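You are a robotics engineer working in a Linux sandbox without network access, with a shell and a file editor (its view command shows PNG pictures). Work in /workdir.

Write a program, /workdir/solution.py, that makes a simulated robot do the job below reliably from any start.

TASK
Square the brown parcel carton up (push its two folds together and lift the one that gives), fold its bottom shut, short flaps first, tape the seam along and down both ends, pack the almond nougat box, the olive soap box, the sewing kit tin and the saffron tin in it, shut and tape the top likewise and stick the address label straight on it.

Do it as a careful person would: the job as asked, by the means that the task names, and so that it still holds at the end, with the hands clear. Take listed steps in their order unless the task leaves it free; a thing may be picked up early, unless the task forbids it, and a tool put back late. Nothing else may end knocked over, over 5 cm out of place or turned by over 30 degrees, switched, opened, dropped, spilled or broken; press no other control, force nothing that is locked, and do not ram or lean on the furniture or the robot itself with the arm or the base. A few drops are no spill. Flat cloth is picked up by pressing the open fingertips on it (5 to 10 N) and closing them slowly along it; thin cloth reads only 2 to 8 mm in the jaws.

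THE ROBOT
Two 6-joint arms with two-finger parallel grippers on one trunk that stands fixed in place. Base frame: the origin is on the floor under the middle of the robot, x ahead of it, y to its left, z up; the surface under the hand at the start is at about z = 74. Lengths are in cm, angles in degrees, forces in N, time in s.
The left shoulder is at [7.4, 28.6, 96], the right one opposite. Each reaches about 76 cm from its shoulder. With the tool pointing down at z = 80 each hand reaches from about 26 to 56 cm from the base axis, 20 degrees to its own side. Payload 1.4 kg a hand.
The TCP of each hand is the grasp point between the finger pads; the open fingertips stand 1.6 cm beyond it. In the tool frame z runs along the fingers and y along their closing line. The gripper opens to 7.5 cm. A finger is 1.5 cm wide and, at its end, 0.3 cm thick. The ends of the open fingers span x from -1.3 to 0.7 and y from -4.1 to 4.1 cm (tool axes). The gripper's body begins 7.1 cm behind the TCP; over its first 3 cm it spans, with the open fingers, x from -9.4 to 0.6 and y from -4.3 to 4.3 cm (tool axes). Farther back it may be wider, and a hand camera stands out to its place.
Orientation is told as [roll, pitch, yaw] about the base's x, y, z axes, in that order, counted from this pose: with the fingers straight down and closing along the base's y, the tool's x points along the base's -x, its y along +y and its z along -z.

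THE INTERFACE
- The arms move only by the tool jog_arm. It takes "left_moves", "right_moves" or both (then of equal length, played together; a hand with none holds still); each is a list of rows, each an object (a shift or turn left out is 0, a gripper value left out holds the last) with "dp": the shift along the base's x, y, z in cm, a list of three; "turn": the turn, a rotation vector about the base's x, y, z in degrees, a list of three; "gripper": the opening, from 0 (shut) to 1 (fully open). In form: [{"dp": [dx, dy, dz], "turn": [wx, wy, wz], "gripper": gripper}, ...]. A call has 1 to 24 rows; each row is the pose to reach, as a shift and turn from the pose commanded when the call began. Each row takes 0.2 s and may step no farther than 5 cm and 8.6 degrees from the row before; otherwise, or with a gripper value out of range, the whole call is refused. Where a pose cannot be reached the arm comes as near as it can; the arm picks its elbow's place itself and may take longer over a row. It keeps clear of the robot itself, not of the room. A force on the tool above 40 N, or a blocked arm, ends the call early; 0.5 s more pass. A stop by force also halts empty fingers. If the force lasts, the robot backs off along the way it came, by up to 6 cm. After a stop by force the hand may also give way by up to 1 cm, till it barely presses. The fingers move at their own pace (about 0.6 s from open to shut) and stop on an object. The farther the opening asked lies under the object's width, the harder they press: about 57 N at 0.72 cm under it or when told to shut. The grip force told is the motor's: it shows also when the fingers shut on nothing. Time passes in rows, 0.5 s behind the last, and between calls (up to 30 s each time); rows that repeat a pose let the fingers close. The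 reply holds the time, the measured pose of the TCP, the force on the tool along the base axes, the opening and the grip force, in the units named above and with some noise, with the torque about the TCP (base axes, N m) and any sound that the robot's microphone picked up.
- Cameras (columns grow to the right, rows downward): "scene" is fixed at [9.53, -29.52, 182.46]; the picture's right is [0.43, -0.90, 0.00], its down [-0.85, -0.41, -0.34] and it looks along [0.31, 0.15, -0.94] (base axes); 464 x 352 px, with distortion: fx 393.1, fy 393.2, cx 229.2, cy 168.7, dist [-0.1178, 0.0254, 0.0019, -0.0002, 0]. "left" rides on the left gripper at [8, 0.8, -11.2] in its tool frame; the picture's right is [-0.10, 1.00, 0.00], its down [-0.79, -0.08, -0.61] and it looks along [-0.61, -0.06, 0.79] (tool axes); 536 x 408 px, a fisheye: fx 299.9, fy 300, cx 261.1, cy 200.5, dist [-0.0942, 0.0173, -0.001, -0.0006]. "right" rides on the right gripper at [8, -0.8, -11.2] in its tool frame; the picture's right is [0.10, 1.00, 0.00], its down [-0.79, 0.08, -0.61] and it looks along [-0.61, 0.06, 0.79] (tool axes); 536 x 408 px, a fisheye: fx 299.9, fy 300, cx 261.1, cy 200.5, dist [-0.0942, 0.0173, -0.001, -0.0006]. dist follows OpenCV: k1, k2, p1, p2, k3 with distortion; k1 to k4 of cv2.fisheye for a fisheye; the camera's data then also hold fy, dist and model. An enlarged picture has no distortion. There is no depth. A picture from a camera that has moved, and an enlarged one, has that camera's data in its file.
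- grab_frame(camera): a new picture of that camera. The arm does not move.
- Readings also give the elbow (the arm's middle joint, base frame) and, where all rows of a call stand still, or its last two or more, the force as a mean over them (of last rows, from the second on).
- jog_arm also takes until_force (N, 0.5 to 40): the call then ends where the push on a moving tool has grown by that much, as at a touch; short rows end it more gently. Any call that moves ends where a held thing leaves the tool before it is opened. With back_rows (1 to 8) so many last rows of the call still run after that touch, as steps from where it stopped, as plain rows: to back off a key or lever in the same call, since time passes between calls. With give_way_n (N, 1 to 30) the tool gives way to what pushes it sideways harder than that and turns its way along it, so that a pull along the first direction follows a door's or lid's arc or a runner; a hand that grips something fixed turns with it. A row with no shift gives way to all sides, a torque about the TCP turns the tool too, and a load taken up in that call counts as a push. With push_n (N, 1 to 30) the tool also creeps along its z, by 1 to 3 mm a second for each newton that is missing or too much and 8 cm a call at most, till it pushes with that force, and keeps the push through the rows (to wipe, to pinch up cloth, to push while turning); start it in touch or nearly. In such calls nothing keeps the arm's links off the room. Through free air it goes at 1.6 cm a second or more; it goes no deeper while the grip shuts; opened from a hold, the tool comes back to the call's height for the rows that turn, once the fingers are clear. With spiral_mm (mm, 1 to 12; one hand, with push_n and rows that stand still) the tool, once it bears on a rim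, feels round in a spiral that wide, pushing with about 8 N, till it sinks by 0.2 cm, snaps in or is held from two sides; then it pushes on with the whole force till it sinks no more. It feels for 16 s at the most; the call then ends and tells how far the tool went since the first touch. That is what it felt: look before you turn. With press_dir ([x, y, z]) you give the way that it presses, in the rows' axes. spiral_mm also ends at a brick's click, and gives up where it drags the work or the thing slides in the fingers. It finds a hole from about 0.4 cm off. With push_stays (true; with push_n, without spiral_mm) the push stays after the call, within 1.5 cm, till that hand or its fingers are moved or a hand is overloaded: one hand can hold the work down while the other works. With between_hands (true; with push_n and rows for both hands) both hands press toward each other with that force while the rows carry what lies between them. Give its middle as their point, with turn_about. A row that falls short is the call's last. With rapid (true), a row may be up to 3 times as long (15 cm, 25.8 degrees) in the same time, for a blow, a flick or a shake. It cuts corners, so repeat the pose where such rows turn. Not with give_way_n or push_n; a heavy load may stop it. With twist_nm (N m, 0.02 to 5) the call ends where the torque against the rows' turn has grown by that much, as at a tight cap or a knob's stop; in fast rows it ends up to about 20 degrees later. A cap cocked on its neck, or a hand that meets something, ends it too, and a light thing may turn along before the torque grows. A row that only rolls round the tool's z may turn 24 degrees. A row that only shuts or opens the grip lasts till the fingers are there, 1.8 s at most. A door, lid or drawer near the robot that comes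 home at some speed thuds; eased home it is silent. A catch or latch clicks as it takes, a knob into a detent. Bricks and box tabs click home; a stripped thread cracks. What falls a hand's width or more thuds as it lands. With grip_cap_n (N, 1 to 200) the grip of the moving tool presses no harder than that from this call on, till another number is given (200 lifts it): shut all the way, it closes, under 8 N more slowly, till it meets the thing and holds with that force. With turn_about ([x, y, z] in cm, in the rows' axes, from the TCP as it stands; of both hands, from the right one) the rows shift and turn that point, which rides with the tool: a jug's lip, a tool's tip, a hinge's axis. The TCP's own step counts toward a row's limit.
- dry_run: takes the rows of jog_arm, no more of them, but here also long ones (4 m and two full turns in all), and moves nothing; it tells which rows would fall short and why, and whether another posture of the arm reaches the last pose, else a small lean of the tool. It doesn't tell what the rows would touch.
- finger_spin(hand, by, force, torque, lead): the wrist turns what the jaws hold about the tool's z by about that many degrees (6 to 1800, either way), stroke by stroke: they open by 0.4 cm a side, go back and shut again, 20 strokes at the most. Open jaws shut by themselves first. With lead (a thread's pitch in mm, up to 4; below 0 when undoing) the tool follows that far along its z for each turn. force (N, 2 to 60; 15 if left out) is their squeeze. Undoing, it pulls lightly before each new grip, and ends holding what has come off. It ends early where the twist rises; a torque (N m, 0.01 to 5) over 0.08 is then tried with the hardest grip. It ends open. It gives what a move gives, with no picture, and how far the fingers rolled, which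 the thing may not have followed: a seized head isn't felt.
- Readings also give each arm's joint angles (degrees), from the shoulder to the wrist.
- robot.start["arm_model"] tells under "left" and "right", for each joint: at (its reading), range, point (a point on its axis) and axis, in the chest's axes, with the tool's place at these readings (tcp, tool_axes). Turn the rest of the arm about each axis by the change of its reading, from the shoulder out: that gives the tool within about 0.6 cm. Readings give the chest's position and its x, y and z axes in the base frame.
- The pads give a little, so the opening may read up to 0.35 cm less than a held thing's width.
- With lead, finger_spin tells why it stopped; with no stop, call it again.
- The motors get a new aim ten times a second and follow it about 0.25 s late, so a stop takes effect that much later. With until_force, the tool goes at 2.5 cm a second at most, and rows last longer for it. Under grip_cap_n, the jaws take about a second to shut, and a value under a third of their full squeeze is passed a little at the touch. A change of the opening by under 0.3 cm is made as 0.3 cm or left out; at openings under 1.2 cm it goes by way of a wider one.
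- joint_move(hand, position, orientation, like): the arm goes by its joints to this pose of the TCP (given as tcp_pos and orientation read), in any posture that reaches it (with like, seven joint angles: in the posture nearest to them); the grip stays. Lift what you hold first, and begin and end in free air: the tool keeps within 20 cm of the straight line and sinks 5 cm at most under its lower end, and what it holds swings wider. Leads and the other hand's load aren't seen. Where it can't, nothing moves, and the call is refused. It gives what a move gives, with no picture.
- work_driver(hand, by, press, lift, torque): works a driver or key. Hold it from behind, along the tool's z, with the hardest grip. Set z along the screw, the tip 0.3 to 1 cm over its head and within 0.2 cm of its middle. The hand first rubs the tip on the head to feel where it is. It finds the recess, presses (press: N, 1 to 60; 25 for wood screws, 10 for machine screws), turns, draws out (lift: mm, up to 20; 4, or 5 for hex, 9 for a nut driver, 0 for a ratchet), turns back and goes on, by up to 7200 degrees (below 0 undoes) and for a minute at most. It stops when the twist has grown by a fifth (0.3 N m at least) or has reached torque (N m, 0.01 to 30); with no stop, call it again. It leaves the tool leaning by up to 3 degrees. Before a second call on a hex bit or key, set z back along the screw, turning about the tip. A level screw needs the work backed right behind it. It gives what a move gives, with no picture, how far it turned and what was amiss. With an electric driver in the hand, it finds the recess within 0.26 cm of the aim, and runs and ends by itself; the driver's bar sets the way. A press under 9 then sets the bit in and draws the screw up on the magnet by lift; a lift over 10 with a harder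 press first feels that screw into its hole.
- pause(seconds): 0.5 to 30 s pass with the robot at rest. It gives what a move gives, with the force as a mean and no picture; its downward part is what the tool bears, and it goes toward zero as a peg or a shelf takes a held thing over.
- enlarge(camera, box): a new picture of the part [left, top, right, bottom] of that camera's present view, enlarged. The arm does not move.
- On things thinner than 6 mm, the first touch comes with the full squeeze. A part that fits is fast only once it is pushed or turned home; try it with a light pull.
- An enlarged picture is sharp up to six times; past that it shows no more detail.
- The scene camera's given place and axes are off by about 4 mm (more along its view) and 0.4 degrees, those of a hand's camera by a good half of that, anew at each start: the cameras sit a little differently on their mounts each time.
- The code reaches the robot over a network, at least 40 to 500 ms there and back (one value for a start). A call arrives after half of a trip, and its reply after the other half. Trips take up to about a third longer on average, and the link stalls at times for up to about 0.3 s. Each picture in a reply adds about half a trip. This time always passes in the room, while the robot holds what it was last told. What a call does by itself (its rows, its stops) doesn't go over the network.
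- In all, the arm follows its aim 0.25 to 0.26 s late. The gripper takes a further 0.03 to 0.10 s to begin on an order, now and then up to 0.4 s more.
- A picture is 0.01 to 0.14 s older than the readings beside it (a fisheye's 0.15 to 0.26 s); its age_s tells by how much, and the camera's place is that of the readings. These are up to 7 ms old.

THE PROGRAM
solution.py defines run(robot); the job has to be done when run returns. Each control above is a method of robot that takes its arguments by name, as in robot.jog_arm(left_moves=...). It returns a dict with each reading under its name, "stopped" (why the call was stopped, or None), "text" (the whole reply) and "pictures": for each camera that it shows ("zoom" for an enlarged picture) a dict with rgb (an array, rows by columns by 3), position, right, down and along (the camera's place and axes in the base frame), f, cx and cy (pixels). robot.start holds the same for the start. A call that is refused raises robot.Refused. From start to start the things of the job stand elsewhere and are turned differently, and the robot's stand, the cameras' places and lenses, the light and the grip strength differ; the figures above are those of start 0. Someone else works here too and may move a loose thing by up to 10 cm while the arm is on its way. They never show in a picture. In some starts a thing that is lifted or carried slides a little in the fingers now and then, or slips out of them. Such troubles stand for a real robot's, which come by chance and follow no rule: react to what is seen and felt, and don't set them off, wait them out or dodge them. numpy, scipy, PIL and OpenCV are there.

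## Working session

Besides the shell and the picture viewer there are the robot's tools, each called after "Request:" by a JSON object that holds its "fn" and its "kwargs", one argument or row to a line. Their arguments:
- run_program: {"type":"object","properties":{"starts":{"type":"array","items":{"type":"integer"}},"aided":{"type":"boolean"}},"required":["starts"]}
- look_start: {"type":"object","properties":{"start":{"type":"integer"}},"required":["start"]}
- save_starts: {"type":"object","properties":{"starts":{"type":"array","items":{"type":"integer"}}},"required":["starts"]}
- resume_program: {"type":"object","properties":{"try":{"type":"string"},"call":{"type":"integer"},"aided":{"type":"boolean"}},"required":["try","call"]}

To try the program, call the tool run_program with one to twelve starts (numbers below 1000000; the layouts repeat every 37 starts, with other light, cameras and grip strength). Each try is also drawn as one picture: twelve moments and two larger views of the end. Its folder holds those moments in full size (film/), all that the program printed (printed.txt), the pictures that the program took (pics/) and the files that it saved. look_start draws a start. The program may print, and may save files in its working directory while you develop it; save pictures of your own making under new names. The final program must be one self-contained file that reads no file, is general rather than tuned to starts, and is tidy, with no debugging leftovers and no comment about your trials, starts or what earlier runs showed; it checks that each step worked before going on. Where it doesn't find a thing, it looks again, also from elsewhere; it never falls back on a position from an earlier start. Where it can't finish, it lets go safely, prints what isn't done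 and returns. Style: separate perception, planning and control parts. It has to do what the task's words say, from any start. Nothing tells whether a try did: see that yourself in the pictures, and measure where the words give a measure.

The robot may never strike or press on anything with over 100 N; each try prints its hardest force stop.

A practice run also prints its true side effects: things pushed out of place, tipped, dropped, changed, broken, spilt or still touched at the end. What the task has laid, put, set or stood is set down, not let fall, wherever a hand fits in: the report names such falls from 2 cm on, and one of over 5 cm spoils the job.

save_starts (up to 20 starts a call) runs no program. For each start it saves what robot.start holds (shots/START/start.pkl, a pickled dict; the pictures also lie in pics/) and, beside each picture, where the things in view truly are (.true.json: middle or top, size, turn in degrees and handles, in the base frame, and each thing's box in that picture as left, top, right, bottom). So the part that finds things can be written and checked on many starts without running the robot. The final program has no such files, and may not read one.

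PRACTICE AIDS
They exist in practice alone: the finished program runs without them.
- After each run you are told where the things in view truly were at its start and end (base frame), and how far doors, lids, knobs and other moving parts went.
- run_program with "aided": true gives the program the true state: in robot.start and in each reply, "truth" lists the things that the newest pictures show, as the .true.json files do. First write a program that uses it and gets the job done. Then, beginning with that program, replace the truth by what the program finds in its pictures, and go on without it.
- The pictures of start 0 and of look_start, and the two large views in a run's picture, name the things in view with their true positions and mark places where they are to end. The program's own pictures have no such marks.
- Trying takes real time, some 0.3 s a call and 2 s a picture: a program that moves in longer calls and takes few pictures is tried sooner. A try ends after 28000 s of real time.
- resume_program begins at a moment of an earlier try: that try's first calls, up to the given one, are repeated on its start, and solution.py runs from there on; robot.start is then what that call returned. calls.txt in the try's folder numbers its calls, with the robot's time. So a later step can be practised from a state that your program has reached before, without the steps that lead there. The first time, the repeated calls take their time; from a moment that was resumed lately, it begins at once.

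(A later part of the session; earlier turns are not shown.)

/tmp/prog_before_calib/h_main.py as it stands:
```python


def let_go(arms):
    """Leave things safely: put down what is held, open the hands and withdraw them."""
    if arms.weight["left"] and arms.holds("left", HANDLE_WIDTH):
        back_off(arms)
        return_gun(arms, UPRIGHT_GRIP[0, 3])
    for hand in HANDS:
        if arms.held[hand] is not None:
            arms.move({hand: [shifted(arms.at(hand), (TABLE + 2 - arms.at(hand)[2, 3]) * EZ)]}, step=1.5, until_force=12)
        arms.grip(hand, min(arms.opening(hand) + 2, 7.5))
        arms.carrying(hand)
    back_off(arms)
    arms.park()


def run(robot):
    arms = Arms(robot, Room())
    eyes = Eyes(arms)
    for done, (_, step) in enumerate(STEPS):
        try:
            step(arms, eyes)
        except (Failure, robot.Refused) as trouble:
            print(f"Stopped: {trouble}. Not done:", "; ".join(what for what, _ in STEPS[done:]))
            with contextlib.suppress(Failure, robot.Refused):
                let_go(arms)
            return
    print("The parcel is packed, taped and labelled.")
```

```bash
cd /workdir; cat prog/g_job.py
```

```text
# ======================================================================================
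# The job, step by step
# ======================================================================================

# --------------------------------------------------------------------------------------
# Squaring up
# --------------------------------------------------------------------------------------

def pop(arms, eyes, place, firmness):
    """Push the folds together, lift the right one and push on till the carton gives. Returns its left fold, or None."""
    room = arms.room
    stays = False
    for attempt in range(4):
        flat = room.poses["flat"]
        offset = plan_fold_hold(room, flat)
        arms.travel(beside_folds(flat, offset, 7), grip=dict.fromkeys(HANDS, 0))
        if stays or attempt == 3:
            break
        stays = eyes.flat_stays()
    yaw, left, place = yaw_of(flat[:3, 0]), apply(flat, (offset, FLAT / 2, 0)), place + offset * EX
    clear = left + max(TRUNK_FRONT + 2 - apply(flat, (-WALL / 2 - FLAP, -FLAT / 2, 0))[0], 0) * flat[:3, 0]

    def held(share, force, lift, leans, first=clear):
        turned, at = yaw * (1 - share), first + share * (place - first)
        return squeezing(at, at + FLAT * unit(FLAT * heading(turned - 90) + lift * EZ), force, turned, leans, (2, 2 * (lift == 0)))

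    arms.move(together([beside_folds(flat, offset, z) for z in (1.5, 0.7, 0, -0.7)]), step=1.5)
    slope = 14 + 4 * firmness
    for way in ([held(0, 0, 0, (0, 0), left), held(0, 9, 0, (0, 4), left)], [held(0, 9, 0, (0, 8)), held(0, 9, 3, (0, slope))],
                [held(share, 9, 7, (29 * share ** 2, slope)) for share in (0, 0.25, 0.5, 0.75, 1)]):
        arms.move(together(way), step=1.5, turn=4.0)
        if abs(arms.span() - FLAT) > 3:
            bears = arms.aim["right"][1, 3] - arms.at("right")[1, 3] > 0.9 and arms.fingertip("right")[2] > TABLE + 2
            return vec(*arms.fingertip("left")[:2], TABLE) if bears and abs(yaw) < 8 and 34 < arms.span() < FLAT else None
    widest = arms.span() + 0.06 * 9
    for force, leans in ((14, (33, 6)), (17, (38, -2)), (20, (42, -8)), (23, (45, -12)), (26, (47, -15)), (29, (49, -18)), (32, (51, -18))):
        stop = arms.move(together([held(1, force, 7.5, leans)]), step=2.0, turn=5.0, hold=0)
        width = arms.span() + 0.06 * force
        if stop or arms.span() < 36:
            break
        if width < widest - 0.6:
            return place
        widest = max(widest, width)
    return None


def press_over(arms, left, first, seconds):
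    """Press the tube's corner well past square and hold it there, since the creases spring back."""
    arms.move({"right": [unfolding(left, angle, 0)["right"] for angle in range(first, 151, 5)]}, step=2)
    arms.wait(seconds)
    back = [unfolding(left, angle, 0)["right"] for angle in range(140, 79, -10)]
    arms.move({"right": back + [shifted(back[-1], (0, -8, 6))]}, step=2)


def square_up(arms, eyes):
    room = arms.room
    make_room(arms, eyes)
    start, end = squaring_places(room)
    for attempt in range(4):
        left = pop(arms, eyes, start, attempt)
        if left is not None:
            break
        arms.move({hand: [shifted(arms.at(hand), 5 * EZ)] for hand in HANDS})
        eyes.flat()
    else:
        raise Failure("the flat carton does not give")
    room.take("flat")
    forces = [(28, 18), (33, 10), (40, 6), (50, 4)] + [(angle, 3 if angle < 90 else 1.5) for angle in range(55, 101, 5)]
    shift = vec(np.clip(left[0], end[0] - 3, end[0] + 3), *end[1:]) - left
    arms.move(together([unfolding(left + np.clip((angle - 50) / 45, 0, 1) * shift, angle, force) for angle, force in forces]), step=2)
    left = left + shift
    off = shifted(arms.aim["left"], (0, 4, 2))
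    arms.move({"left": [off, shifted(off, (-2, 5, 8)), pose((34, end[1] + 24, 97), down(0, 0, -20))]}, hold=0)
    press_over(arms, left, 105, 25)
    room.carton = Carton((end[0], end[1] - LONG / 2, 0, 0))
    for attempt in range(3):
        eyes.carton()
        corner = 90 - room.carton.skew
        if corner > 89.5 or attempt == 2:
            break
        left = vec(*room.carton.place[:2], TABLE) + (LONG + SHORT * cosd(corner)) / 2 * EY
        arms.travel({"right": shifted(unfolding(left, corner, 0)["right"], (0, -5, 3))})
        press_over(arms, left, int(corner), 45)
    if not 80 < corner < 105:
        raise Failure("the carton does not stay square")


# --------------------------------------------------------------------------------------
# Moving the carton
# --------------------------------------------------------------------------------------

def carry(arms, place):
    """Pinch the far flap, raise the carton by it if it lies, and stand it at this place."""
    room, lying = arms.room, arms.room.carton.place[3] < 45
    cartons = glide(room.carton, place, 10 if lying else 5)
    before, *way, after = plan_carry(room, cartons)
    lifted = [arms.bearing("right", shifted(T, 0.8 * EZ), [(1.2 * EZ, carton.T[:3, 3])]) for T, carton in zip(way, cartons)]
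    arms.travel({"right": before}, grip={"right": 6.0})
    arms.move({"right": way[:1]}, step=1.5)
    if lying:
        arms.grip("right", 0, 4, hold=6)
        if arms.opening("right") < 0.15:
            arms.grip("right", 6.0)
            arms.move({"right": [before]})
            return
        arms.move({"right": lifted[1:4]}, step=1.2, turn=4.0)
    arms.grip("right", 0, 35, hold=5)
    arms.move({"right": lifted[3 * lying:]}, step=2.0, turn=4.0)
    arms.move({"right": [shifted(way[-1], -0.3 * EZ)]}, step=0.6)
    room.carton = cartons[-1]
    arms.grip("right", 3.5)
    arms.move({"right": [after]})


def stand_at(arms, eyes, place, leeway=1.0):
    for attempt in range(4):
        astray = arms.room.carton.place - place
        if max(np.hypot(*astray[:2]), abs(astray[2]) / 2) < leeway + 0.5 * attempt and astray[3] == 0:
            return
        carry(arms, place - (attempt > 0) * 0.5 * np.clip(astray, -3, 3) * (1, 1, 1, 0))
        eyes.carton()
    if arms.room.carton.place[3] < 45:
        raise Failure("the carton does not stand up")


def swing_over(arms, aside):
    """Lift the carton between two fingertips, this far off its middle, so that it swings over; set it down on its side."""
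    room, first = arms.room, arms.room.carton
    last = Carton(first.place * (1, 1, 0.5, 0) + (4, 0, 0, 0), 0, 90)
    last = last.moved(free_place(room, last, 2.5))
    start, end = apply(first.T, (-aside, 0, 0.2)), apply(last.T, (aside, 0, -0.2))
    aloft = vec(*end[:2], TABLE + 21)
    hold = plan_end_holds(room, [(start, first), (aloft, last), (end, last)])
    arms.travel(hold(start, first.yaw, 0, 3), grip=dict.fromkeys(HANDS, 0))
    arms.move(together([hold(start, first.yaw, force) for force in (0, 7, 15)] + [hold(start + 1.5 * EZ, first.yaw, 15)]),
              step=1.0, turn=3, grip_cap_n=200)
    if abs(arms.span() - LONG) > 2:
        arms.move(together([hold(start, first.yaw, 0), hold(start, first.yaw, 0, 4)]), step=1.2, turn=3)
    else:
        arms.move(together([hold(aloft + 0.7 * (start - aloft) * (1, 1, 0), first.yaw, 15), hold(aloft, last.yaw, 15)]), step=1.2, hold=3)
        arms.move(together([hold(end + 3 * EZ, last.yaw, 15), hold(end, last.yaw, 15)]), step=1.0)
        arms.move(together([hold(end, last.yaw, 0), hold(end, last.yaw, 0, 3)]), step=1.2, turn=3)
        room.carton = last


def lay_down(arms, eyes):
    for aside in (5.0, 4.5, 5.5, 5.0):
        swing_over(arms, aside)
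        if not eyes.bottom_up(eyes.carton()) and arms.room.carton.lower:
            return
        settle(arms, eyes, 1.5)
    raise Failure("the carton does not swing over")


def slide(arms, eyes, place):
    """Slide the carton, once it is stiff, to this place between two fingertips."""
    room = arms.room
    stations = [(apply(carton.T, (0, 0, 1.5)), carton) for carton in glide(room.carton, place, 5)]
    hold, way = plan_end_holds(room, stations[::2]), [(middle, carton.yaw) for middle, carton in stations]
    arms.travel(hold(*way[0], 0, 3), grip=dict.fromkeys(HANDS, 0))
    arms.move(together([hold(*way[0], 0)] + [hold(*station, 9) for station in way]), step=1.2, turn=3, hold=2, grip_cap_n=200)
    arms.move(together([hold(*way[-1], 0), hold(*way[-1], 0, 3)]), step=1.2, turn=3)
    room.carton = room.carton.moved(place)
    eyes.carton()


def settle(arms, eyes, leeway):
    """Slide the carton back to the work spot if it has strayed and has less room where it is."""
    room = arms.room
    spot, spares = work_spot(room, room.carton.lower), Workplace(room, room.carton.lower).spares
    for attempt in range(2):
        astray = room.carton.place - spot
        cramped = min(spares(room.carton.place)) < min(*spares(spot), 1.0) - leeway / 2
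        if max(np.hypot(*astray[:2]), abs(astray[2]) / 2.5) < (1 + attempt / 2) * leeway * (1 if cramped else 2.5):
            return
        slide(arms, eyes, spot)


def slide_round(arms, eyes, yaw, leeway):
    """Slide the carton round till it is turned by about this much. It lags a little behind the fingertips."""
    room = arms.room
    for attempt in range(2):
        x, y, now, tilt = room.carton.place
        if abs(now - yaw) > leeway:
            slide(arms, eyes, free_place(room, room.carton.moved((x, y, yaw, tilt)), 4) + (0, 0, 5 * np.sign(yaw - now), 0))


# --------------------------------------------------------------------------------------
# Folding
# --------------------------------------------------------------------------------------

SHORT_FLAPS, LONG_FLAPS = dict(left="left", right="right"), dict(left="near", right="far")
OUTSIDE, TWISTED, SPRING_BACK = -27, 50, 0.6
SHORT_REST, LONG_REST = 95, 53  # the angles to which folded flaps spring back


class Folding:
    """Bends two opposite flaps in, one with each hand."""

    def __init__(self, arms, sides, last):
        self.arms, self.sides, self.carton = arms, sides, arms.room.carton
        self.rests = {hand: self.carton.upper[side] or -5 for hand, side in sides.items()}
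        first = OUTSIDE + max(0, min(self.rests.values()))
        self.styles = plan_creasing(arms.room, sides, first, last)
        arms.travel({hand: self.bending(hand, first) for hand in HANDS}, grip=dict.fromkeys(HANDS, 0))

    def bending(self, hand, angle):
        side = self.sides[hand]
        return creasing(self.carton, hand, side, self.styles[hand], angle, crease_force(side, angle, self.rests[hand]))

    def backed(self, hand, angle):
        """Commands with which one hand bends its flap and the other takes that push up, low on its own."""
        backer = other(hand)
        push = crease_force(self.sides[hand], angle, self.rests[hand]) * cosd(angle)
        stands = self.rests[backer] + 1.5 * push
        return {hand: self.bending(hand, angle),
                backer: creasing(self.carton, backer, self.sides[backer], self.styles[backer], stands, push / cosd(stands), True)}

    def break_creases(self):
        for hand in HANDS[::-1]:
            angles = [angle for angle in (-18, -5, 4, 12, 20, 30, 40, 50, 60) if angle > self.rests[hand] - 16]
            self.arms.move(together([self.backed(hand, angle) for angle in angles]), step=1.2, turn=4.0)
            self.rests[hand] = 30
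            self.arms.move(together([self.backed(hand, angle) for angle in (45, 30, 20)]), step=1.5, turn=4.0, hold=0)

    def bend(self, first, last, hands=HANDS):
        self.arms.move({hand: [self.bending(hand, angle) for angle in range(first, last + 1, 10)] for hand in hands},
                       step=1.2, turn=4.0)
        self.carton.upper.update({self.sides[hand]: last for hand in hands})

    def let_go(self, rest, hands=HANDS):
        self.rests.update(dict.fromkeys(hands, rest))
        ways = {hand: [self.bending(hand, angle) for angle in range(self.carton.upper[self.sides[hand]] - 10, rest - 26, -10)]
                for hand in hands}
        self.arms.move({hand: way + [shifted(way[-1], 3 * EZ)] for hand, way in ways.items()}, step=2.5)
        self.carton.upper.update({self.sides[hand]: rest for hand in hands})


def fold_long_flaps(arms, eyes):
    for attempt in range(3):
        settle(arms, eyes, 1.5)
        folding = Folding(arms, LONG_FLAPS, 100)
        folding.bend(20, 100)
        arms.wait(8)
        folding.let_go(LONG_REST)
        if eyes.flaps_stay(("near", "far"), LONG_REST):
            return settle(arms, eyes, 1.0)
    raise Failure("the long flaps do not stay folded")


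def twist_in(arms, eyes, hand, side, last):
    """Pinch a flap and turn it in till its crease has given. Unlike a push, that neither shifts nor flattens the carton."""
    room, torque = arms.room, 2.25 * (LONG + SHORT - SIDES[side][1])
    for deeper in (0, 1, 0, 1.5):
        carton = room.carton
        grip = plan_twisting(room, hand, side, last, arms.body(other(hand)).at(arms.at(other(hand))))
        grip = (*grip[:2], grip[2] - deeper, grip[3])
        arms.travel({hand: twisting(carton, hand, side, grip, 0, off=6)}, grip={hand: 4.5})
        arms.move({hand: [twisting(carton, hand, side, grip, 0)]}, step=1.5)
        arms.grip(hand, 0, 200, hold=4)
        pinched = arms.holds(hand, CARD)
        if pinched:
            arms.move({hand: [twisting(carton, hand, side, grip, angle, torque) for angle in np.linspace(10, last, 5)]}, step=1.2, turn=4.0, hold=8)
            pinched, carton.upper[side] = arms.holds(hand, CARD), round(SPRING_BACK * last)
            arms.move({hand: [twisting(carton, hand, side, grip, carton.upper[side])]}, step=1.2, turn=4.0)
        arms.grip(hand, 2.5)
        arms.move({hand: [twisting(carton, hand, side, grip, carton.upper[side], off=6)]})
        if pinched:
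            return
        carton.upper[side] = 0
        eyes.carton(hand)
    raise Failure(f"the {side} flap slips from the fingers")


def start_short_flaps(arms, eyes):
    for side in ("right", "left"):
        twist_in(arms, eyes, "left", side, 45)
        eyes.carton()
    if arms.room.carton.lower:
        settle(arms, eyes, 1.5)
    folding = Folding(arms, SHORT_FLAPS, 140)
    folding.break_creases()
    return folding


def fold_bottom(arms, eyes):
    stand_at(arms, eyes, work_spot(arms.room, 0), 2.5)
    folding = start_short_flaps(arms, eyes)
    for attempt in range(3):
        folding.bend(20, 140)
        arms.wait(8)
        folding.let_go(SHORT_REST)
        if eyes.flaps_stay(("left", "right"), SHORT_REST):
            break
        folding = Folding(arms, SHORT_FLAPS, 140)
    else:
        raise Failure("the short flaps do not stay folded")
    for side in ("far", "near"):
        twist_in(arms, eyes, "right", side, TWISTED)
        eyes.carton()
    fold_long_flaps(arms, eyes)


def fold_top(arms, eyes):
    """The goods keep the left short flap from being folded over, so a finger holds it under the long ones."""
    room = arms.room
    eyes.carton()
    folding = start_short_flaps(arms, eyes)
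    folding.bend(20, 110)
    folding.bend(120, 140, ["right"])
    arms.wait(10)
< truncated lines 314-371 >
...HANDLE_WIDTH, 40)
    shift = shift * (apart(first, room.poses["gun"])[0] < 2)
    arms.move({"left": [shifted(at, shift)]}, step=0.7, hold=2)
    arms.grip("left", 5.5)
    arms.move({"left": [shifted(above, shift)]})
    room.put("gun", shifted(room.poses["gun"], shift))
    eyes.close_look("left", "gun")


def take_gun(arms, eyes):
    """Take the gun lightly by the end of its handle, let it swing down as the hand tips up, and clamp it. Returns the grip."""
    room = arms.room
    arms.park("right")
    at = pick(arms, eyes, "left", "gun", lambda: plan_gun_hold(room, SWING_HOLD), HANDLE_WIDTH, 15)[1]
    (x, y, _), first_lean = at[:3, 3], math.degrees(math.atan2(at[0, 2], -at[2, 2]))
    lay = room.take("gun")
    if room.gun_home is None or apart(lay, room.gun_home)[0] > 5:
        room.gun_home = lay
    way = [at_handle(vec(x + share * (54 - x), y, z), yaw_of(lay[:3, 0]), max(lean, first_lean), force) for share, z, lean, force in
           ((0, 82, 0, 2), (0.1, 91, 10, 2), (0.3, 99, 30, 3), (0.5, 106, 55, 4), (0.8, 111, 90, 4), (1, 116, 118, 4))]
    arms.move({"left": way[:3]}, step=1.5, turn=4)
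    if arms.holds("left", HANDLE_WIDTH):
        arms.carrying("left", weight=(GUN_WEIGHT, np.zeros(3)))
        if arms.move({"left": way[3:]}, step=1.5, turn=4, hold=3):
            arms.move({"left": way[-1:]}, step=1.5, turn=4, hold=3)
        arms.grip("left", 0, 200, hold=3)
    if not arms.holds("left", HANDLE_WIDTH):
        arms.carrying("left")
        room.put("gun", lay)
        return None
    grip = eyes.gun_grip(UPRIGHT_GRIP, 5)
    arms.carrying("left", placed(inv(grip), GUN_BODY), (GUN_WEIGHT, apply(inv(grip), GUN_MIDDLE)))
    if eyes.gun_hangs(grip):
        return grip
    return_gun(arms, eyes, grip)
    return None


def return_gun(arms, eyes, grip):
    """Let the gun swing part of the way back in the fingers, stand its nose on the table and lay it down."""
    home = shifted(arms.room.gun_home, (-0.7, 0.7, 0))  # the nose skids a little as the gun comes down
    yaw, nose = yaw_of(home[:3, 0]), apply(home, (15.3, 0, -GUN_HEIGHT / 2))
    y = apply(home, HANDLE)[1]

    def hanging(x, z, lean):
        return at_handle(vec(x, y, z), yaw, lean, GUN_WEIGHT)

    def lowering(tilt, lean, force, up=0.0):
        return at_handle(apply(turn_about(nose, home[:3, 1], tilt), handle) + up * EZ, yaw, lean, force)

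    arms.travel({"left": pose((52, y, 114), down(yaw, 95))})
    arms.carrying("left")
    arms.grip("left", 0, 15, hold=3)
    arms.move({"left": [hanging(48, 108, 60)]}, step=1.5, turn=4, hold=0)
    for force in (15, 11, 8):
        arms.move({"left": [hanging(45, 106, 28)]}, step=1.5, turn=4, hold=3, grip={"left": 0}, grip_cap_n=force)
        arms.grip("left", 0, 200, hold=3)
        grip = eyes.gun_grip(pose(grip[:3, 3], rot(EY, 38)), 14)
        bend = 180 - rotvec(grip[:3, :3])[1]
        if bend < 144:
            break
    handle, tilt = apply(home, (grip[0, 3] - 0.5, HANDLE[1], 0)), np.clip(bend - 74, 60, 70)
    arms.move({"left": [lowering(tilt, bend - tilt, 6, 5), lowering(tilt, bend - tilt, 1)]}, step=1.5, turn=4, hold=2)
    arms.move({"left": [lowering(54, bend - tilt - 10, -1), lowering(45, 45, -1)]}, step=1.5, turn=4, grip={"left": 0}, grip_cap_n=force + 1)
    arms.move({"left": [lowering(tilt, lean, 0) for tilt, lean in ((35, 24), (25, 8), (12, 0), (0, 0))]}, step=1.5, turn=4, hold=2)
    arms.grip("left", 5.5)
    arms.move({"left": [at_handle(handle + 8 * EZ, yaw)]})
    arms.room.put("gun", arms.room.gun_home)


class Taping:
    """Runs the gun in the left hand along the seam while the right hand holds the carton."""

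    def __init__(self, arms, eyes, grip):
        self.arms, self.eyes, self.carton = arms, eyes, arms.room.carton
        self.grip, self.aside = grip, 0.0
        self.across, self.ahead = self.carton.T[:3, 0], -self.carton.T[:3, 1]

    def astray(self, station):
        """From where the roller should be to where it is, by the arm's readings."""
        return apply(self.arms.at("left") @ inv(self.grip), ROLLER) - apply(seam_station(self.carton, *station)[0], ROLLER)

    def roll(self, stations, **options):
        way = [shifted(rolling(self.carton, self.grip, *station), self.aside * self.across) for station in stations]
        self.arms.move({"left": way}, **{"step": 1.0, "turn": 4.0, "hold": 0, **options})
        return self.astray(stations[-1])

    def lay(self, stations, **options):
        """Roll on, steering back to the seam."""
        astray = self.roll(stations, **options)
        if np.linalg.norm(astray) > 3.5:
            raise Failure("the tape gun has left the seam")
        self.aside -= 0.7 * astray @ self.across
        return astray

    def line_up(self, station, bias=0.0):
        for attempt in range(3):
            beside = self.roll([station], step=1.5, hold=1) @ self.across - bias
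            if abs(beside) < 0.25:
                break
            self.aside -= beside

    def sight(self, swing, height=None):
        """Learn from the scene camera how far the gun has swung across the seam."""
        seen, tool = self.eyes.sight_roller(self.grip, swing, height), self.arms.at("left")
        if seen is not None:
            roller = apply(tool @ inv(self.grip), ROLLER)
            lever = np.cross(tool[:3, 1], roller - tool[:3, 3]) @ self.across
            self.grip = self.grip @ pose(R=rot(EY, -math.degrees((seen - roller) @ self.across / lever)))

    def feel(self, station, outward, give):
        """Learn the same from a face that the roller bears on. The arm gives way somewhat more than it reads."""
        error = np.clip(self.astray(station) @ outward + give, -1.5, 1.5)
        self.grip = inv(shifted(self.arms.at("left") @ inv(self.grip), -error * outward)) @ self.arms.at("left")

    def first_wall(self):
        self.roll([ABOVE_FIRST], step=2.0, hold=3)
        self.grip = self.eyes.gun_grip(self.grip, 0.5)
        self.sight(2.5)
        self.line_up(BEFORE_FIRST, 0.3)
        self.roll([ON_FIRST], hold=1)
        self.feel(ON_FIRST, -self.ahead, 0.7)
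        self.lay(UP_FIRST_WALL[:1])

    def mount_top(self, farther):
        """Come over the corner and set the roller down just beyond it. Returns whether it stays on top."""
        way, (along, *rest) = UP_FIRST_WALL[1:], ONTO_TOP
        aim = along = along + farther
        for attempt in range(3):
            short = along - aim - self.roll(way + [(aim, *rest, 0, 1.6)], hold=1) @ self.ahead
            aim, way = aim + short, []
            if abs(short) < 0.4:
                break
        return self.roll([(aim - short, *rest, 6)], hold=1)[2] > -1.8

    def begin(self):
        self.roll([OVER_FIRST], step=2.5, hold=2)
        self.sight(5)
        for farther in (0, 0.7, 1.4):
            self.first_wall()
            if self.mount_top(farther):
                return
        raise Failure("the roller does not get onto the carton")

    def last_wall(self):
        self.feel(SECOND_HALF[-1], EZ, 0.35)
        leaving, before, pressing_on = plan_last_wall(self.arms.room, self.carton, self.grip)
        self.roll(leaving)
        self.line_up(before)
        self.lay(pressing_on)
        self.roll(CUT, step=2)

    def run(self):
        arms, carton = self.arms, self.carton
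        arms.travel({"left": seam_station(carton, *OVER_FIRST)[0] @ self.grip})
        seam, edge = plan_taping(arms.room, carton.shut(), self.grip)
        arms.travel({"right": seam_hold(carton, *seam, 0, 8.5)}, grip={"right": 7.5})
        arms.move({"right": [seam_hold(carton, *seam, force, off) for force, off in ((0, 5), (8, 3.5), (12, 0))]}, step=1.2)
        arms.room.carton = carton.shut()
        self.begin()
        self.lay([MIDWAY])
        self.feel(MIDWAY, EZ, 0.35)
        arms.move({"right": [seam_hold(carton, *seam, 0, 0), seam_hold(carton, *seam, 0, 3)]}, step=2, hold=0)
        arms.move({"right": [edge_hold(carton, *edge, force, off) for force, off in ((0, 3), (0, 0), (12, 0))]}, step=2, grip={"right": 0})
        for station in SECOND_HALF:
            self.sight(2.5, carton.T[2, 3] + TOP + ROLLER_RADIUS)
            self.lay([station])
        self.last_wall()

    def withdraw(self):
        """Raise the roller from wherever it is, bring the gun back over the carton and take the right hand away."""
        arms = self.arms
        gun = inv(self.carton.T) @ arms.at("left") @ inv(self.grip)
        (_, y, z), tilt = apply(gun, ROLLER), math.degrees(math.asin(gun[1, 0]))
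        if z < TOP + 6:
            self.roll([(-y, 0, ON_TOP, share * tilt, 0, height) for share, height in ((0.7, max(z - TOP, 0) + 1), (0.3, 8))], step=2)
        self.roll([WITHDRAWN], step=3)
        arms.move({"right": [shifted(arms.at("right"), up * EZ) for up in (0.5, 4.5)]})
        arms.park("right")


def tape_seam(arms, eyes):
    for attempt in range(4):
        grip = take_gun(arms, eyes)
        if grip is None:
            continue
        taping = Taping(arms, eyes, grip)
        try:
            taping.run()
        except Failure as trouble:
            print("Taping broke off:", trouble)
        taping.withdraw()
        if arms.holds("left", HANDLE_WIDTH):
            return_gun(arms, eyes, taping.grip)
        arms.carrying("left")
        taped = eyes.taped()
        arms.park()
        eyes.find("gun")
        if taped:
            return
        settle(arms, eyes, 1.0)
    raise Failure("the tape does not cover the seam")


def back_off(arms):
    """Lift both hands from whatever they touch."""
    for hand in HANDS[::-1]:
        arms.move({hand: [arms.bearing(hand, shifted(arms.at(hand), up * EZ)) for up in (0, 8)]}, step=1.5)
    arms.park("right")


# --------------------------------------------------------------------------------------
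# Packing and labelling
# --------------------------------------------------------------------------------------

def turn_over(arms, eyes):
    lay_down(arms, eyes)
    slide_round(arms, eyes, -22, 14)
    stand_at(arms, eyes, work_spot(arms.room, 90), 6)
    settle(arms, eyes, 1.0)


def pack(arms, eyes, name):
    room, (width, length, _) = arms.room, GOODS[name]
    for attempt in range(3):
        above, at = pick(arms, eyes, "right", name, lambda: plan_fetching(room, name), width, 14)
        arms.carrying("right", placed(inv(at) @ room.take(name), np.array([(0, y, 0, width / 2) for y in (1 - length / 2, 0, length / 2 - 1)])))
        stow = stowing(room.carton, *SLOTS[name])
        arms.move({"right": [above]}, step=1.5)
        if arms.holds("right", width):
            arms.travel({"right": stow[0]})
        if arms.holds("right", width):
            arms.move({"right": stow[1:]}, step=1.5, hold=2)
            arms.grip("right", width + 1.1)
            arms.carrying("right")
            arms.move({"right": stow[-2::-1]}, step=2)
            if eyes.packed(name) or not eyes.astray(name):
                return
        else:
            arms.carrying("right")
            if not eyes.astray(name):
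                arms.travel({"right": stow[0]}, grip={"right": 7.5})
                if eyes.packed(name):
                    return
                eyes.find(name)
    raise Failure(f"the {name} does not get into the carton")


def aim_label(arms, eyes, place, hold):
    """Hold the label over its place. Returns where to aim so that it comes to lie there; None if it is not in sight."""
    arms.travel({"left": laying(place, *hold, 10)})
    motion = eyes.held_label(shifted(place, arms.fingertip("left") - apply(place, (1.5 - LABEL[0] / 2, 0, 0))))
    return None if motion is None else inv(motion) @ place


def take_label(arms, eyes):
    """Peel the label off its feeder and hold it over the parcel. Returns its place there, the aim, and the grip and tilt for laying it."""
    room = arms.room
    for attempt in range(3):
        arms.travel({"left": plan_viewing(room, "left", room.poses["label"][:3, 3], 22)}, grip={"left": 4.5})
        if eyes.close_look("left", "label") is None:
            arms.park()
            eyes.find("label")
            continue
        label = room.poses["label"]
        grip, tilt, (side, *lay) = plan_labelling(room)
        pinch = shifted(label_grip(label, *grip, *tilt), 0.9 * EZ + 0.5 * attempt * label[:3, 0])
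        arms.travel({"left": shifted(pinch, -4 * label[:3, 0])})
        arms.move({"left": [pinch]}, step=1, hold=2)
        arms.grip("left", 0, 200, hold=4)
        arms.move({"left": [shifted(pinch, up * EZ - back * label[:3, 0]) for up, back in ((1.5, 1), (5, 1), (11, 0))]}, step=0.8)
        place, hold = label_place(room.carton, side), (*grip, *lay)
        aim = aim_label(arms, eyes, place, hold)
        if aim is not None or not eyes.shows("label"):
            return place, place if aim is None else aim, hold
    raise Failure("the label does not come off its feeder")


def lay_label(arms, place, aim, hold, force):
    """Lay the label down from its far end, hold that end with the right hand, let go of the other and press it on all over."""
    R = plan_smoothing(arms.room, place, arms.body("left").at(laying(aim, *hold, 1.2)))
    arms.travel({"right": smoothing(place, R, 9, 0, 0, 6)}, grip={"right": 0})
    arms.move({"left": [laying(aim, *hold, height) for height in (10, 7, 5.5, 4, 2.5, 1.2)]}, step=0.5, hold=2)
    arms.move({"right": [smoothing(place, R, 3.5, 0, *press) for press in ((0, 3), (0, 0), (force, 0))]}, step=1.5, hold=2)
    arms.grip("left", 0.9)
    arms.move({"left": [shifted(arms.aim["left"], up * EZ - back * place[:3, 0]) for up, back in ((0, 4), (5, 7))]}, step=0.7)
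    arms.park("left")
    spots = [(0, 0), (-4.2, 0), (-4.2, 2.6), (0, 2.6), (4.2, 2.6), (4.2, -2.6), (0, -2.6), (-4.2, -2.6)]
    arms.move({"right": [smoothing(place, R, 3.5, 0, 0, 2)] + [
        smoothing(place, R, *spot, *press) for spot in spots for press in ((0, 2), (0, 0), (7, 0), (7, 0), (0, 0), (0, 2))]}, step=1.5)


def stick_label(arms, eyes):
    slide_round(arms, eyes, 0, 12)
    arms.park("right")
    place, aim, hold = take_label(arms, eyes)
    for force in (8, 11, 14):
        lay_label(arms, place, aim, hold, force)
        eyes.carton()
        stuck = eyes.stuck_label(place)
        arms.park()
        if stuck is not None:
            break
        arms.grip("left", 0, 200, hold=4)
        aim = aim_label(arms, eyes, place, hold)
        if aim is None:
            break
    if stuck is None or abs(wrap(yaw_of(stuck[:3, 0]) - arms.room.carton.yaw, 90)) > 8:
        raise Failure("the label does not lie straight on the parcel")


STEPS = [("look the table over", lambda arms, eyes: eyes.survey()), ("square the carton up", square_up),
         ("fold the bottom shut", fold_bottom), ("tape the bottom", tape_seam), ("turn the carton over", turn_over),
         *[(f"pack the {name}", lambda arms, eyes, name=name: pack(arms, eyes, name)) for name in GOODS],
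         ("fold the top shut", fold_top), ("tape the top", tape_seam), ("stick the label on", stick_label)]
```

```bash
cd /workdir; sed -n 312,378p prog/g_job.py; cat prog/h_main.py; cat prog/e_control.py
```

```text
    folding.bend(120, 140, ["right"])
    arms.wait(10)
    folding.let_go(SHORT_REST, ["right"])
    for side in ("far", "near"):
        arms.move({"left": [holding(room.carton, 7)]}, step=1.2, turn=4.0)
        eyes.carton("right")
        twist_in(arms, eyes, "right", side, TWISTED)
    free = shifted(holding(room.carton), 2 * EZ)
    arms.move({"left": [free, shifted(free, 4 * EZ + 3 * room.carton.outward("left"))]}, step=2)
    room.carton.upper["left"] = 90
    eyes.carton()
    fold_long_flaps(arms, eyes)


# --------------------------------------------------------------------------------------
# Taping
# --------------------------------------------------------------------------------------

def hover(arms, eyes, hand, name, plan):
    """Bring a hand over a thing and look at it, from there or else from afar, till the thing is where it was thought to be."""
    confirmed = False
    for attempt in range(6):
        expected, (above, at, opening) = arms.room.poses[name], plan()
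        arms.travel({hand: above}, grip={hand: opening})
        seen = eyes.close_look(hand, name)
        if seen is None and confirmed:
            return above, at, opening
        if seen is None:
            arms.park()
            confirmed = np.less(apart(expected, eyes.find(name)), (1.5, 8)).all()
        elif np.less(apart(expected, seen), (1.5, 8)).all():
            return seen @ inv(expected) @ above, seen @ inv(expected) @ at, opening
    raise Failure(f"the {name} does not stay in sight")


def pick(arms, eyes, hand, name, plan, width, force):
    """Close a hand on a thing, which may be moved up to the last. Returns the poses above it and at it."""
    for attempt in range(5):
        above, at, opening = hover(arms, eyes, hand, name, plan)
        expected = arms.room.poses[name]
        arms.move({hand: [above, at]}, step=1.5, hold=2, until_force=20)
        seen = eyes.close_look(hand, name)
        slack = (opening - width) / 2 + 0.3
        if arms.at(hand)[2, 3] < at[2, 3] + 0.9 and (seen is None or np.less(apart(expected, seen), (1 + slack, 14)).all()):
            arms.grip(hand, 0, force, hold=5)
            if arms.holds(hand, width):
                arms.room.put(name, expected)
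                return above, at
            arms.grip(hand, opening)
        arms.move({hand: [above]})
    raise Failure(f"the {name} does not come into the hand")


def make_room(arms, eyes):
    """Slide the gun aside a little if it lies too near to where the carton will stand."""
    room, shift = arms.room, plan_gun_shift(arms.room)
    if shift is None:
        return
    first = room.poses["gun"]
    above, at = pick(arms, eyes, "left", "gun", lambda: plan_gun_hold(room, -7), HANDLE_WIDTH, 40)
    shift = shift * (apart(first, room.poses["gun"])[0] < 2)
    arms.move({"left": [shifted(at, shift)]}, step=0.7, hold=2)
    arms.grip("left", 5.5)
    arms.move({"left": [shifted(above, shift)]})
    room.put("gun", shifted(room.poses["gun"], shift))
    eyes.close_look("left", "gun")



def let_go(arms, eyes):
    """Leave things safely: put down what is held, open the hands and withdraw them."""
    if arms.weight["left"] and arms.holds("left", HANDLE_WIDTH):
        back_off(arms)
        return_gun(arms, eyes, UPRIGHT_GRIP)
    for hand in HANDS:
        if arms.held[hand] is not None:
            arms.move({hand: [shifted(arms.at(hand), (TABLE + 2 - arms.at(hand)[2, 3]) * EZ)]}, step=1.5, until_force=12)
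        arms.grip(hand, min(arms.opening(hand) + 2, 7.5))
        arms.carrying(hand)
    back_off(arms)
    arms.park()


def run(robot):
    arms = Arms(robot, Room())
    eyes = Eyes(arms)
    for done, (_, step) in enumerate(STEPS):
        try:
            step(arms, eyes)
        except (Failure, robot.Refused) as trouble:
            print(f"Stopped: {trouble}. Not done:", "; ".join(what for what, _ in STEPS[done:]))
            with contextlib.suppress(Failure, robot.Refused):
                let_go(arms, eyes)
            return
    print("The parcel is packed, taped and labelled.")


# ======================================================================================
# Control
# ======================================================================================

def other(hand):
    return HANDS[hand == "left"]


def together(commands):
    """A list of commands for both hands as a way for each."""
    return {hand: [command[hand] for command in commands] for hand in commands[0]}


class Arms:
    """Moves the two arms and keeps track of what they were last told."""

    def __init__(self, robot, room):
        self.robot, self.room = robot, room
        self.state = dict(robot.start)
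        BIAS.update(dict.fromkeys(HANDS, UNBIASED))
        self.aim = {hand: self.at(hand) for hand in HANDS}
        self.held = dict.fromkeys(HANDS)
        self.weight = dict.fromkeys(HANDS)
        self.rests = {hand: rest_pose(hand) for hand in HANDS}
        self.heard = []

    def reading(self, hand):
        R = Rotation.from_euler("xyz", self.state[hand + "_orientation"], degrees=True).as_matrix()
        return pose(self.state[hand + "_tcp_pos"], R @ TOOL_DOWN)

    def at(self, hand):
        return as_true(hand, self.reading(hand))

    def allow_for(self, biases):
        """From now on, reckon with these biases of the arms."""
        self.aim = {hand: as_true(hand, as_read(hand, self.aim[hand]), biases[hand]) for hand in HANDS}
        BIAS.update(biases)

    def fingertip(self, hand):
        return apply(self.at(hand), FINGER_END.mean(axis=0))

    def span(self):
        return np.linalg.norm(self.fingertip("left") - self.fingertip("right"))

    def opening(self, hand):
        return self.state[hand + "_opening"]

    def force(self, hand):
        return vec(*self.state[hand + "_ft_force"])

    def body(self, hand, opening=None, tips=True):
        return Body(hand, self.opening(hand) if opening is None else opening, self.held[hand], tips)

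    def obstacles(self, hand=None, without=()):
        """The room and, if a hand is named, the other arm as it stands."""
        balls = None if hand is None else self.body(other(hand)).at(self.at(other(hand)))
        return Obstacles(self.room.blocks(without), balls)

    def call(self, name, **arguments):
        reply = getattr(self.robot, name)(**arguments)
        self.state.update(reply)
        self.heard += [sound.strip() for sound in (reply.get("heard") or "").split(",") if sound.strip()]
        return reply

    def look(self, camera):
        return Camera(self.call("grab_frame", camera=camera)["pictures"][camera])

    def enlarge(self, camera, box):
        return Camera(self.call("enlarge", camera=camera, box=[int(b) for b in box])["pictures"]["zoom"])

    def wait(self, seconds):
        while seconds >= 0.5:
            self.call("pause", seconds=min(seconds, 30))
            seconds -= 30

    def bearing(self, hand, T, loads=()):
        """The command that holds the hand at T with what it carries, and with these further loads."""
        carried = [] if self.weight[hand] is None else [(self.weight[hand][0] * EZ, apply(T, self.weight[hand][1]))]
        return exerting(hand, T, carried + list(loads))

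    def play(self, rows, grip=None, **options):
        """Send rows of poses, as many for each hand. Returns None, or why the arms stopped short."""
        for first in range(0, len(next(iter(rows.values()))), 24):
            moves = {}
            for hand, poses in rows.items():
                A, *read = (as_read(hand, T) for T in (self.aim[hand], *poses[first:first + 24]))
                jaws = {"gripper": grip[hand] / 7.5} if grip and hand in grip else {}
                moves[hand + "_moves"] = [dict(dp=(T - A)[:3, 3].tolist(), turn=rotvec((T @ inv(A))[:3, :3]).tolist(), **jaws)
                                          for T in read]
            reply = self.call("jog_arm", **moves, **options)
            stop = reply["stopped"] or next((key for key in reply if "out of reach" in key), None)
            for hand, poses in rows.items():
                self.aim[hand] = self.bearing(hand, self.at(hand)) if stop else poses[first:first + 24][-1]
            if stop:
                return stop
        return None

    def move(self, ways, step=3.0, turn=6.0, hold=1, grip=None, **options):
        """Go through way points, a list for each hand, on straight lines and in step with each other."""
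        rows = {hand: [] for hand in ways}
        last = {hand: self.aim[hand] for hand in ways}
        for k in range(max(len(way) for way in ways.values())):
            goal = {hand: within_reach(hand, way[min(k, len(way) - 1)]) for hand, way in ways.items()}
            count = max(1, *(math.ceil(max(d / step, a / turn) - 1e-6) for d, a in
                             (apart(last[hand], goal[hand]) for hand in ways)))
            for hand in ways:
                rows[hand] += [blend(last[hand], goal[hand], (i + 1) / count) for i in range(count)]
            last = goal
        return self.play({hand: rows[hand] + [last[hand]] * hold for hand in ways}, grip, **options)

    def grip(self, hand, opening, force=200, hold=2):
        self.move({hand: [self.aim[hand]]}, hold=hold, grip={hand: opening}, grip_cap_n=force)

    def holds(self, hand, width):
        """Whether the jaws stand as they would on a thing this wide."""
        return max(width - 0.45, width / 2) < self.opening(hand) < width + 0.45

    def carrying(self, hand, balls=None, weight=None):
        """Note the shape and the weight (N, and where it acts) of what a hand has taken up, or that it is empty."""
        self.held[hand], self.weight[hand] = balls, weight

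    def park(self, *hands):
        goals = {hand: self.rests[hand] for hand in hands or HANDS if apart(self.aim[hand], self.rests[hand])[0] > 2}
        if goals:
            self.travel(goals)

    def travel(self, goals, grip=None, without=()):
        """Bring hands to these poses through free air, round whatever is in the way."""
        for attempt in range(3):
            stop = None
            for ways in self.schedule(goals, grip or {}, without):
                ways = {hand: [self.bearing(hand, arm_frames(hand, q)[-1]) for q in way] for hand, way in ways.items()}
                slow = any(self.weight[hand] for hand in ways)
                stop = stop or self.move(ways, step=3.5 if slow else 4.3, turn=5.0 if slow else 7.5, grip=grip)
            if stop is None or all(np.less(apart(self.bearing(hand, self.at(hand)), T), (3, 9)).all()
                                   or np.less(apart(self.at(hand), T), (3, 9)).all() for hand, T in goals.items()):
                return self.true_up(goals)
        raise Failure("an arm cannot get to where it is needed")

    def true_up(self, goals):
        """In free air: take up what the readings still differ from these poses."""
        gaps = {hand: apart(self.at(hand), T) for hand, T in goals.items()}
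        astray = [hand for hand, (distance, angle) in gaps.items() if distance > 0.7 or angle > 2.5]
        for hand in astray:
            self.aim[hand] = self.bearing(hand, self.at(hand))
        if astray:
            self.move({hand: [self.bearing(hand, goals[hand])] for hand in astray})

    def schedule(self, goals, grip, without):
        """Joint rows for the hands: together if they stay apart, else one after the other."""
        bodies = {hand: self.body(hand, max(self.opening(hand), grip.get(hand, 0))) for hand in HANDS}
        blocks, plans = self.room.blocks(without), []
        for order in itertools.permutations(goals):
            stands, ways, worst = {hand: self.at(hand) for hand in HANDS}, {}, 0.0
            for hand in order:
                obstacles = Obstacles(blocks, bodies[other(hand)].at(stands[other(hand)]))
                nodes, lack = route(bodies[hand], stands[hand], goals[hand], obstacles)
                ways[hand] = [q for qa, qb in zip(nodes, nodes[1:]) for q in joint_line(qa, qb, 6.5) + [qb]][:-1]
                stands[hand], worst = goals[hand], max(worst, lack)
            plans.append((worst, ways))
            if worst < 0.3:
                break
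        ways = min(plans, key=lambda plan: plan[0])[1]
        if len(ways) == 2:
            count = max(len(way) for way in ways.values())
            even = {hand: [way[math.ceil((k + 1) * len(way) / count) - 1] for k in range(count)]
                    for hand, way in ways.items()}
            if all(arms_gap(bodies["left"].at_joints(a), bodies["right"].at_joints(b)) > 2
                   for a, b in zip(even["left"], even["right"])):
                return [even]
        return [{hand: way} for hand, way in ways.items()]
```

```bash
cd /workdir; cat prog/f_eyes.py
```

```text
# ======================================================================================
# Looking: which pictures are taken, and what the room's record learns from them
# ======================================================================================

# The hand that handles each thing, the middle of the part of the table where it is sought, and that part's reach
HAUNTS = {"gun": ("left", (50, 27), (18, 16)), "label": ("left", (48, 45), (18, 14)), "flat": ("right", (42, -8), (16, 22)),
          **dict.fromkeys(GOODS, ("right", (46, -35), (28, 28)))}


class Eyes:
    """Takes pictures and keeps the room's record in step with what they show."""

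    def __init__(self, arms):
        self.arms, self.room = arms, arms.room
        self.greys, self.mounts = {}, dict.fromkeys(("scene", *HANDS), pose())
        self.scene = self.look("scene")

    def prepared(self, camera, name):
        if name in HANDS:
            camera.T = self.arms.at(name) @ inv(self.arms.reading(name)) @ camera.T @ self.mounts[name]
        else:
            camera.T = self.mounts[name] @ camera.T
        if name not in self.greys:
            self.greys[name] = grey_of(camera)
        camera.grey = self.greys[name]
        camera.hide(TRUNK)
        for hand in HANDS:
            camera.hide(limbs(hand, self.arms.at(hand), self.arms.opening(hand))[:3 if hand == name else None])
        return camera

    def look(self, name):
        return self.prepared(self.arms.look(name), name)

    def zoom(self, points, spare):
        """An enlarged scene picture of these points and of so many pixels around them."""
        pixels, size = self.scene.project(points), vec(*self.scene.rgb.shape[1::-1])
        box = *np.clip(pixels.min(axis=0) - spare, 0, size - 40), *np.clip(pixels.max(axis=0) + spare, 40, size)
        return self.prepared(self.arms.enlarge("scene", box), "scene")

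    def look_at(self, hand, target, distance, *view):
        self.arms.travel({hand: plan_viewing(self.room, hand, target, distance, *view)}, grip={hand: 7.5})
        return self.look(hand)

    def note(self, name, T):
        if T is not None:
            self.room.put(name, T)
        return T

    # The things on the table

    def haunt(self, name):
        _, middle, reach = HAUNTS[name]
        if name == "label" and "gun" in self.room.poses:
            middle, reach = self.room.poses["gun"][:2, 3] + (-2, 16), (14, 8)
        return level(*middle, TABLE, 0), reach

    def find(self, name, camera=None):
        """Seek a thing with the scene camera and, failing that, with a hand's camera from several places."""
        hand, (near, reach) = HAUNTS[name][0], self.haunt(name)
        camera = camera or self.zoom(apply(near, rectangle(*2 * vec(*reach) + np.abs(LOOKS[name].parts).max())), 8)
        found = spot_thing(camera, name, near, reach)
        if found is not None:
            return self.note(name, found)
        for shift in ((0, 0), *CORNERS / 2):
            target = near[:3, 3] + (*np.multiply(shift, reach), 3)
            found = spot_thing(self.look_at(hand, target, 30), name, pose(target), (14, 14))
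            if found is not None:
                return self.note(name, found)
        raise Failure(f"the {name} is nowhere to be seen")

    def bounds(self, camera):
        room = self.room
        beside = room.poses["gun"][1, 3] if "gun" in room.poses else 22
        room.near_edge, foot, end = find_bounds(camera, beside)
        room.things["leaflet"] = leaflet_blocks(foot, end)
        room.things["wall"] = [span((-40, beside + 25, 60), (120, 100, 170))]

    def survey(self):
        """Find the bounds of the workplace and all the things, from behind arms that hide as little as may be."""
        arms, room = self.arms, self.room
        for name in ("gun", "label"):
            self.note(name, spot_thing(self.scene, name, *self.haunt(name)))
        self.bounds(self.scene)
        arms.rests = {hand: plan_rest(room, hand, self.scene.T[:3, 3]) for hand in HANDS}
        arms.park()
        self.find("flat")
        self.calibrate()
        whole = self.look("scene")
        self.find("gun")
        self.bounds(whole)
        self.find("label")
        self.goods(GOODS)

    def goods(self, names):
        """Find these goods, and whatever else stands among them."""
        near, reach = self.haunt(NOUGAT)
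        camera = self.zoom(apply(near, rectangle(*2 * vec(*reach))), 8)
        for name in names:
            self.find(name, camera)
        known = [apply(T, LOOKS[name].parts) for name, T in self.room.poses.items() if name in (*GOODS, "flat") and name in self.room.things]
        self.room.things["clutter"] = find_clutter(camera, np.vstack(known))

    def calibrate(self):
        """Learn how the arms and the cameras are off, from many views of the flat carton while it lies still."""
        arms, room = self.arms, self.room
        for attempt in range(3):
            flat, views = self.flat(), []
            for hand in HANDS:
                for T in plan_inspection(room, hand, arms.body(other(hand)).at(arms.at(other(hand)))):
                    with contextlib.suppress(Failure):
                        arms.travel({hand: T}, grip={hand: 0})
                    arms.wait(0.5)
                    camera = self.look(hand)
                    views.append((hand, arms.reading(hand), camera))
                arms.park()
            if np.less(apart(flat, self.flat()), (0.5, 1.5)).all():
                biases, mounts, flat, errors = calibrate_arms(views, flat)
                if len(errors) > 300 and np.median(errors) < 0.25:
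                    break
        else:
            raise Failure("the cameras do not agree on where the flat carton lies")
        self.mounts = dict(mounts, scene=calibrate_scene(self.zoom(apply(flat, LOOKS["flat"].parts[0]), 20), flat))
        arms.allow_for(biases)
        room.put("flat", flat)

    def flat(self):
        near = self.room.poses["flat"]
        found = spot_thing(self.zoom(apply(near, LOOKS["flat"].parts[0]), 35), "flat", near, (14, 14), 0.5)
        if found is None:
            self.arms.park()
            return self.find("flat")
        return self.note("flat", found)

    def flat_stays(self):
        """Whether what the arms leave in sight of the flat carton is still where it was."""
        near = self.room.poses["flat"]
        camera = self.zoom(apply(near, LOOKS["flat"].parts[0]), 35)
        seen, share, contrast = fit_thing(camera, "flat", seek_thing(camera, "flat", near, (14, 14), 0.5))
        if share < 0.2 or (contrast > 0.4 and np.less(apart(near, seen), (1.0, 3)).all()):
            return True
        self.arms.park()
        return np.less(apart(near, self.flat()), (1.0, 3)).all()

    def shows(self, name):
        """Whether the scene camera still shows a thing where it was."""
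        near = self.room.poses[name]
        return spot_thing(self.zoom(apply(near, rectangle(24, 24)), 4), name, near, (4, 4)) is not None

    def close_look(self, hand, name):
        """The pose of a thing near where it was, as this hand's camera shows it; None if it does not."""
        part = "handle" if name == "gun" else name
        return self.note(name, spot_thing(self.look(hand), part, self.room.poses[name], (12, 12), 0.3, 0.15))

    # The carton

    def carton(self, *hands, loose=(), close=False):
        """Park the hands (both, if none is named) and find the carton, first from afar unless a close look is asked for.

        The angles of loose flaps are taken as seen. Where the carton stands out poorly, two pictures have to agree."""
        self.arms.park(*hands)
        old, places = self.room.carton, []
        for attempt in range(2 * close, 4):
            camera = (self.zoom(outline(old)[:, :3], (14, 60)[attempt]) if attempt < 2 else
                      self.look_at("right", old.T[:3, 3], 38, (65, 45)[attempt - 2]))
            found, share, contrast = find_carton(camera, old, loose)
            agrees = any(np.less(apart(found.T, T), (1.0, 4)).all() for T in places)
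            if share > 0.4 and contrast > (0.35 if agrees else 0.55):
                self.room.carton = Carton(found.place, {**old.upper, **{side: found.upper[side] for side in loose}}, old.lower, found.skew)
                self.arms.park(*hands)
                return camera
            places.append(found.T)
        raise Failure("the carton is not to be seen as it should be")

    def flaps_stay(self, sides, usual):
        """Whether these flaps stay folded in about as far as creased ones usually do. If not, a close look decides."""
        for close in (False, True):
            self.room.carton.upper.update(dict.fromkeys(sides, usual))
            self.carton(loose=sides, close=close)
            upper = self.room.carton.upper
            upper.update({side: usual for side in sides if upper[side] > usual - 17})
            if all(upper[side] == usual for side in sides):
                return True
        return False

    def bottom_up(self, camera):
        """Whether the carton that was to be laid on its side still shows its tape on top."""
        standing = find_carton(camera, Carton((*self.room.carton.place[:3], 90), 90))[0]
        if np.sum(tape_on(camera, standing.T @ level(0, 0, TOP + CARD, 90), 20, 10) > 0.1) > 4:
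            self.room.carton = Carton(standing.place, 90)
            return True
        return False

    def seam_covered(self, close):
        """Whether most of the seam is in sight, and tape on all of that."""
        camera = self.carton(close=close)
        seam = tape_on(camera, self.room.carton.T @ level(0, 0, TOP, 90), LONG - 2, 18)
        return len(seam) > 12 and np.all(seam > np.maximum(0.6 * ndimage.median_filter(seam, 7, mode="mirror"), 0.05))

    def taped(self):
        """Whether tape lies all along the seam and down both ends."""
        if not self.seam_covered(False) and not self.seam_covered(True):
            return False
        carton = self.room.carton
        walls = {hand: carton.flap_frame(hand, 0) @ pose((CARD / 2, 0, -2.1), rot(EY, 90)) for hand in HANDS}
        self.arms.travel({hand: plan_viewing(self.room, hand, wall[:3, 3], 24, 40, yaw_of(-wall[:3, 2])) for hand, wall in walls.items()},
                         grip=dict.fromkeys(HANDS, 7.5))
        return all(np.all(tape_on(self.look(hand), wall, 2.6, 1) > 0.02) for hand, wall in walls.items())

    def packed(self, name):
        """Whether the right hand's camera shows this good in the carton."""
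        plan = Plan(self.look("right"), self.room.carton.T, (SHORT / 2, LONG / 2), 0.2)
        return np.sum(plan.evidence(**LOOKS[name].colours) > 0.6) * plan.cell ** 2 > 2

    def astray(self, name):
        """Whether the scene camera shows this good on the table."""
        self.arms.park()
        near, reach = level(44, -15, TABLE, 0), (30, 48)
        camera = self.zoom(apply(near, rectangle(*2 * vec(*reach))), 4)
        camera.hide([corner_balls(*block) for thing in ("gun", *GOODS) for block in self.room.things.get(thing, ())])
        found = spot_thing(camera, name, near, reach)
        if found is None or (np.abs(apply(inv(self.room.carton.T), found[:3, 3])[:2]) < (SHORT / 2, LONG / 2)).all():
            return False
        self.room.put(name, found)
        return True

    # Things in the left hand

    def gun_grip(self, grip, swing):
        """How the gun hangs in the fingers, if it may have slid in this grip and swung by about so many degrees."""
        tool = self.arms.at("left")
        gun, _, contrast = find_gun(self.look("left"), tool, grip, vec(1.5, 0.1, 0.1 + swing / 30, 1, swing, 1))
        seen = inv(gun) @ tool
        return pose((seen[0, 3], *grip[1:3, 3]), rot(EY, rotvec(seen[:3, :3])[1])) if contrast > 0.25 else grip

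    def gun_hangs(self, grip):
        """Whether the left hand's camera or the scene camera shows the gun hanging in this grip."""
        contrast = find_gun(self.look("left"), self.arms.at("left"), grip, vec(0.5, 0.1, 0.1, 1, 2, 1))[2]
        return contrast > 0.52 or self.sight_roller(grip, 5) is not None

    def sight_roller(self, grip, swing, height=None):
        """Where the scene camera sees the gun's roller; None if the gun is not well in sight."""
        tool = self.arms.at("left")
        camera = self.zoom(apply(tool @ inv(grip), HELD_GUN.reshape(-1, 3)), 22)
        gun, share, contrast = find_gun(camera, tool, grip, vec(0.3, 0.5, 0.4, 1.5, swing, 2), height)
        return apply(gun, ROLLER) if share > 0.25 and contrast > 0.25 else None

    def held_label(self, near):
        """The motion from this level pose to the label's in the hand; None if it is not in sight."""
        motion, share, contrast = find_held_label(self.zoom(apply(near, rectangle(22, 22, -3)), 6), near)
        if share < 0.75:
            motion, share, contrast = find_held_label(self.look_at("right", near[:3, 3] - 3 * EZ, 30), near)
        return motion if share > 0.5 and contrast > 0.45 else None

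    def stuck_label(self, place):
        """The label's pose on the parcel, near this one; None if no camera shows it there."""
        for attempt in range(2):
            camera = self.look_at("right", place[:3, 3], 28) if attempt else self.zoom(outline(self.room.carton)[:, :3], 14)
            seen, share, contrast = fit_thing(camera, "stuck", place)
            if share > 0.5 and contrast > 0.45 and apart(place, seen)[0] < 3.5:
                return seen
        return None
```

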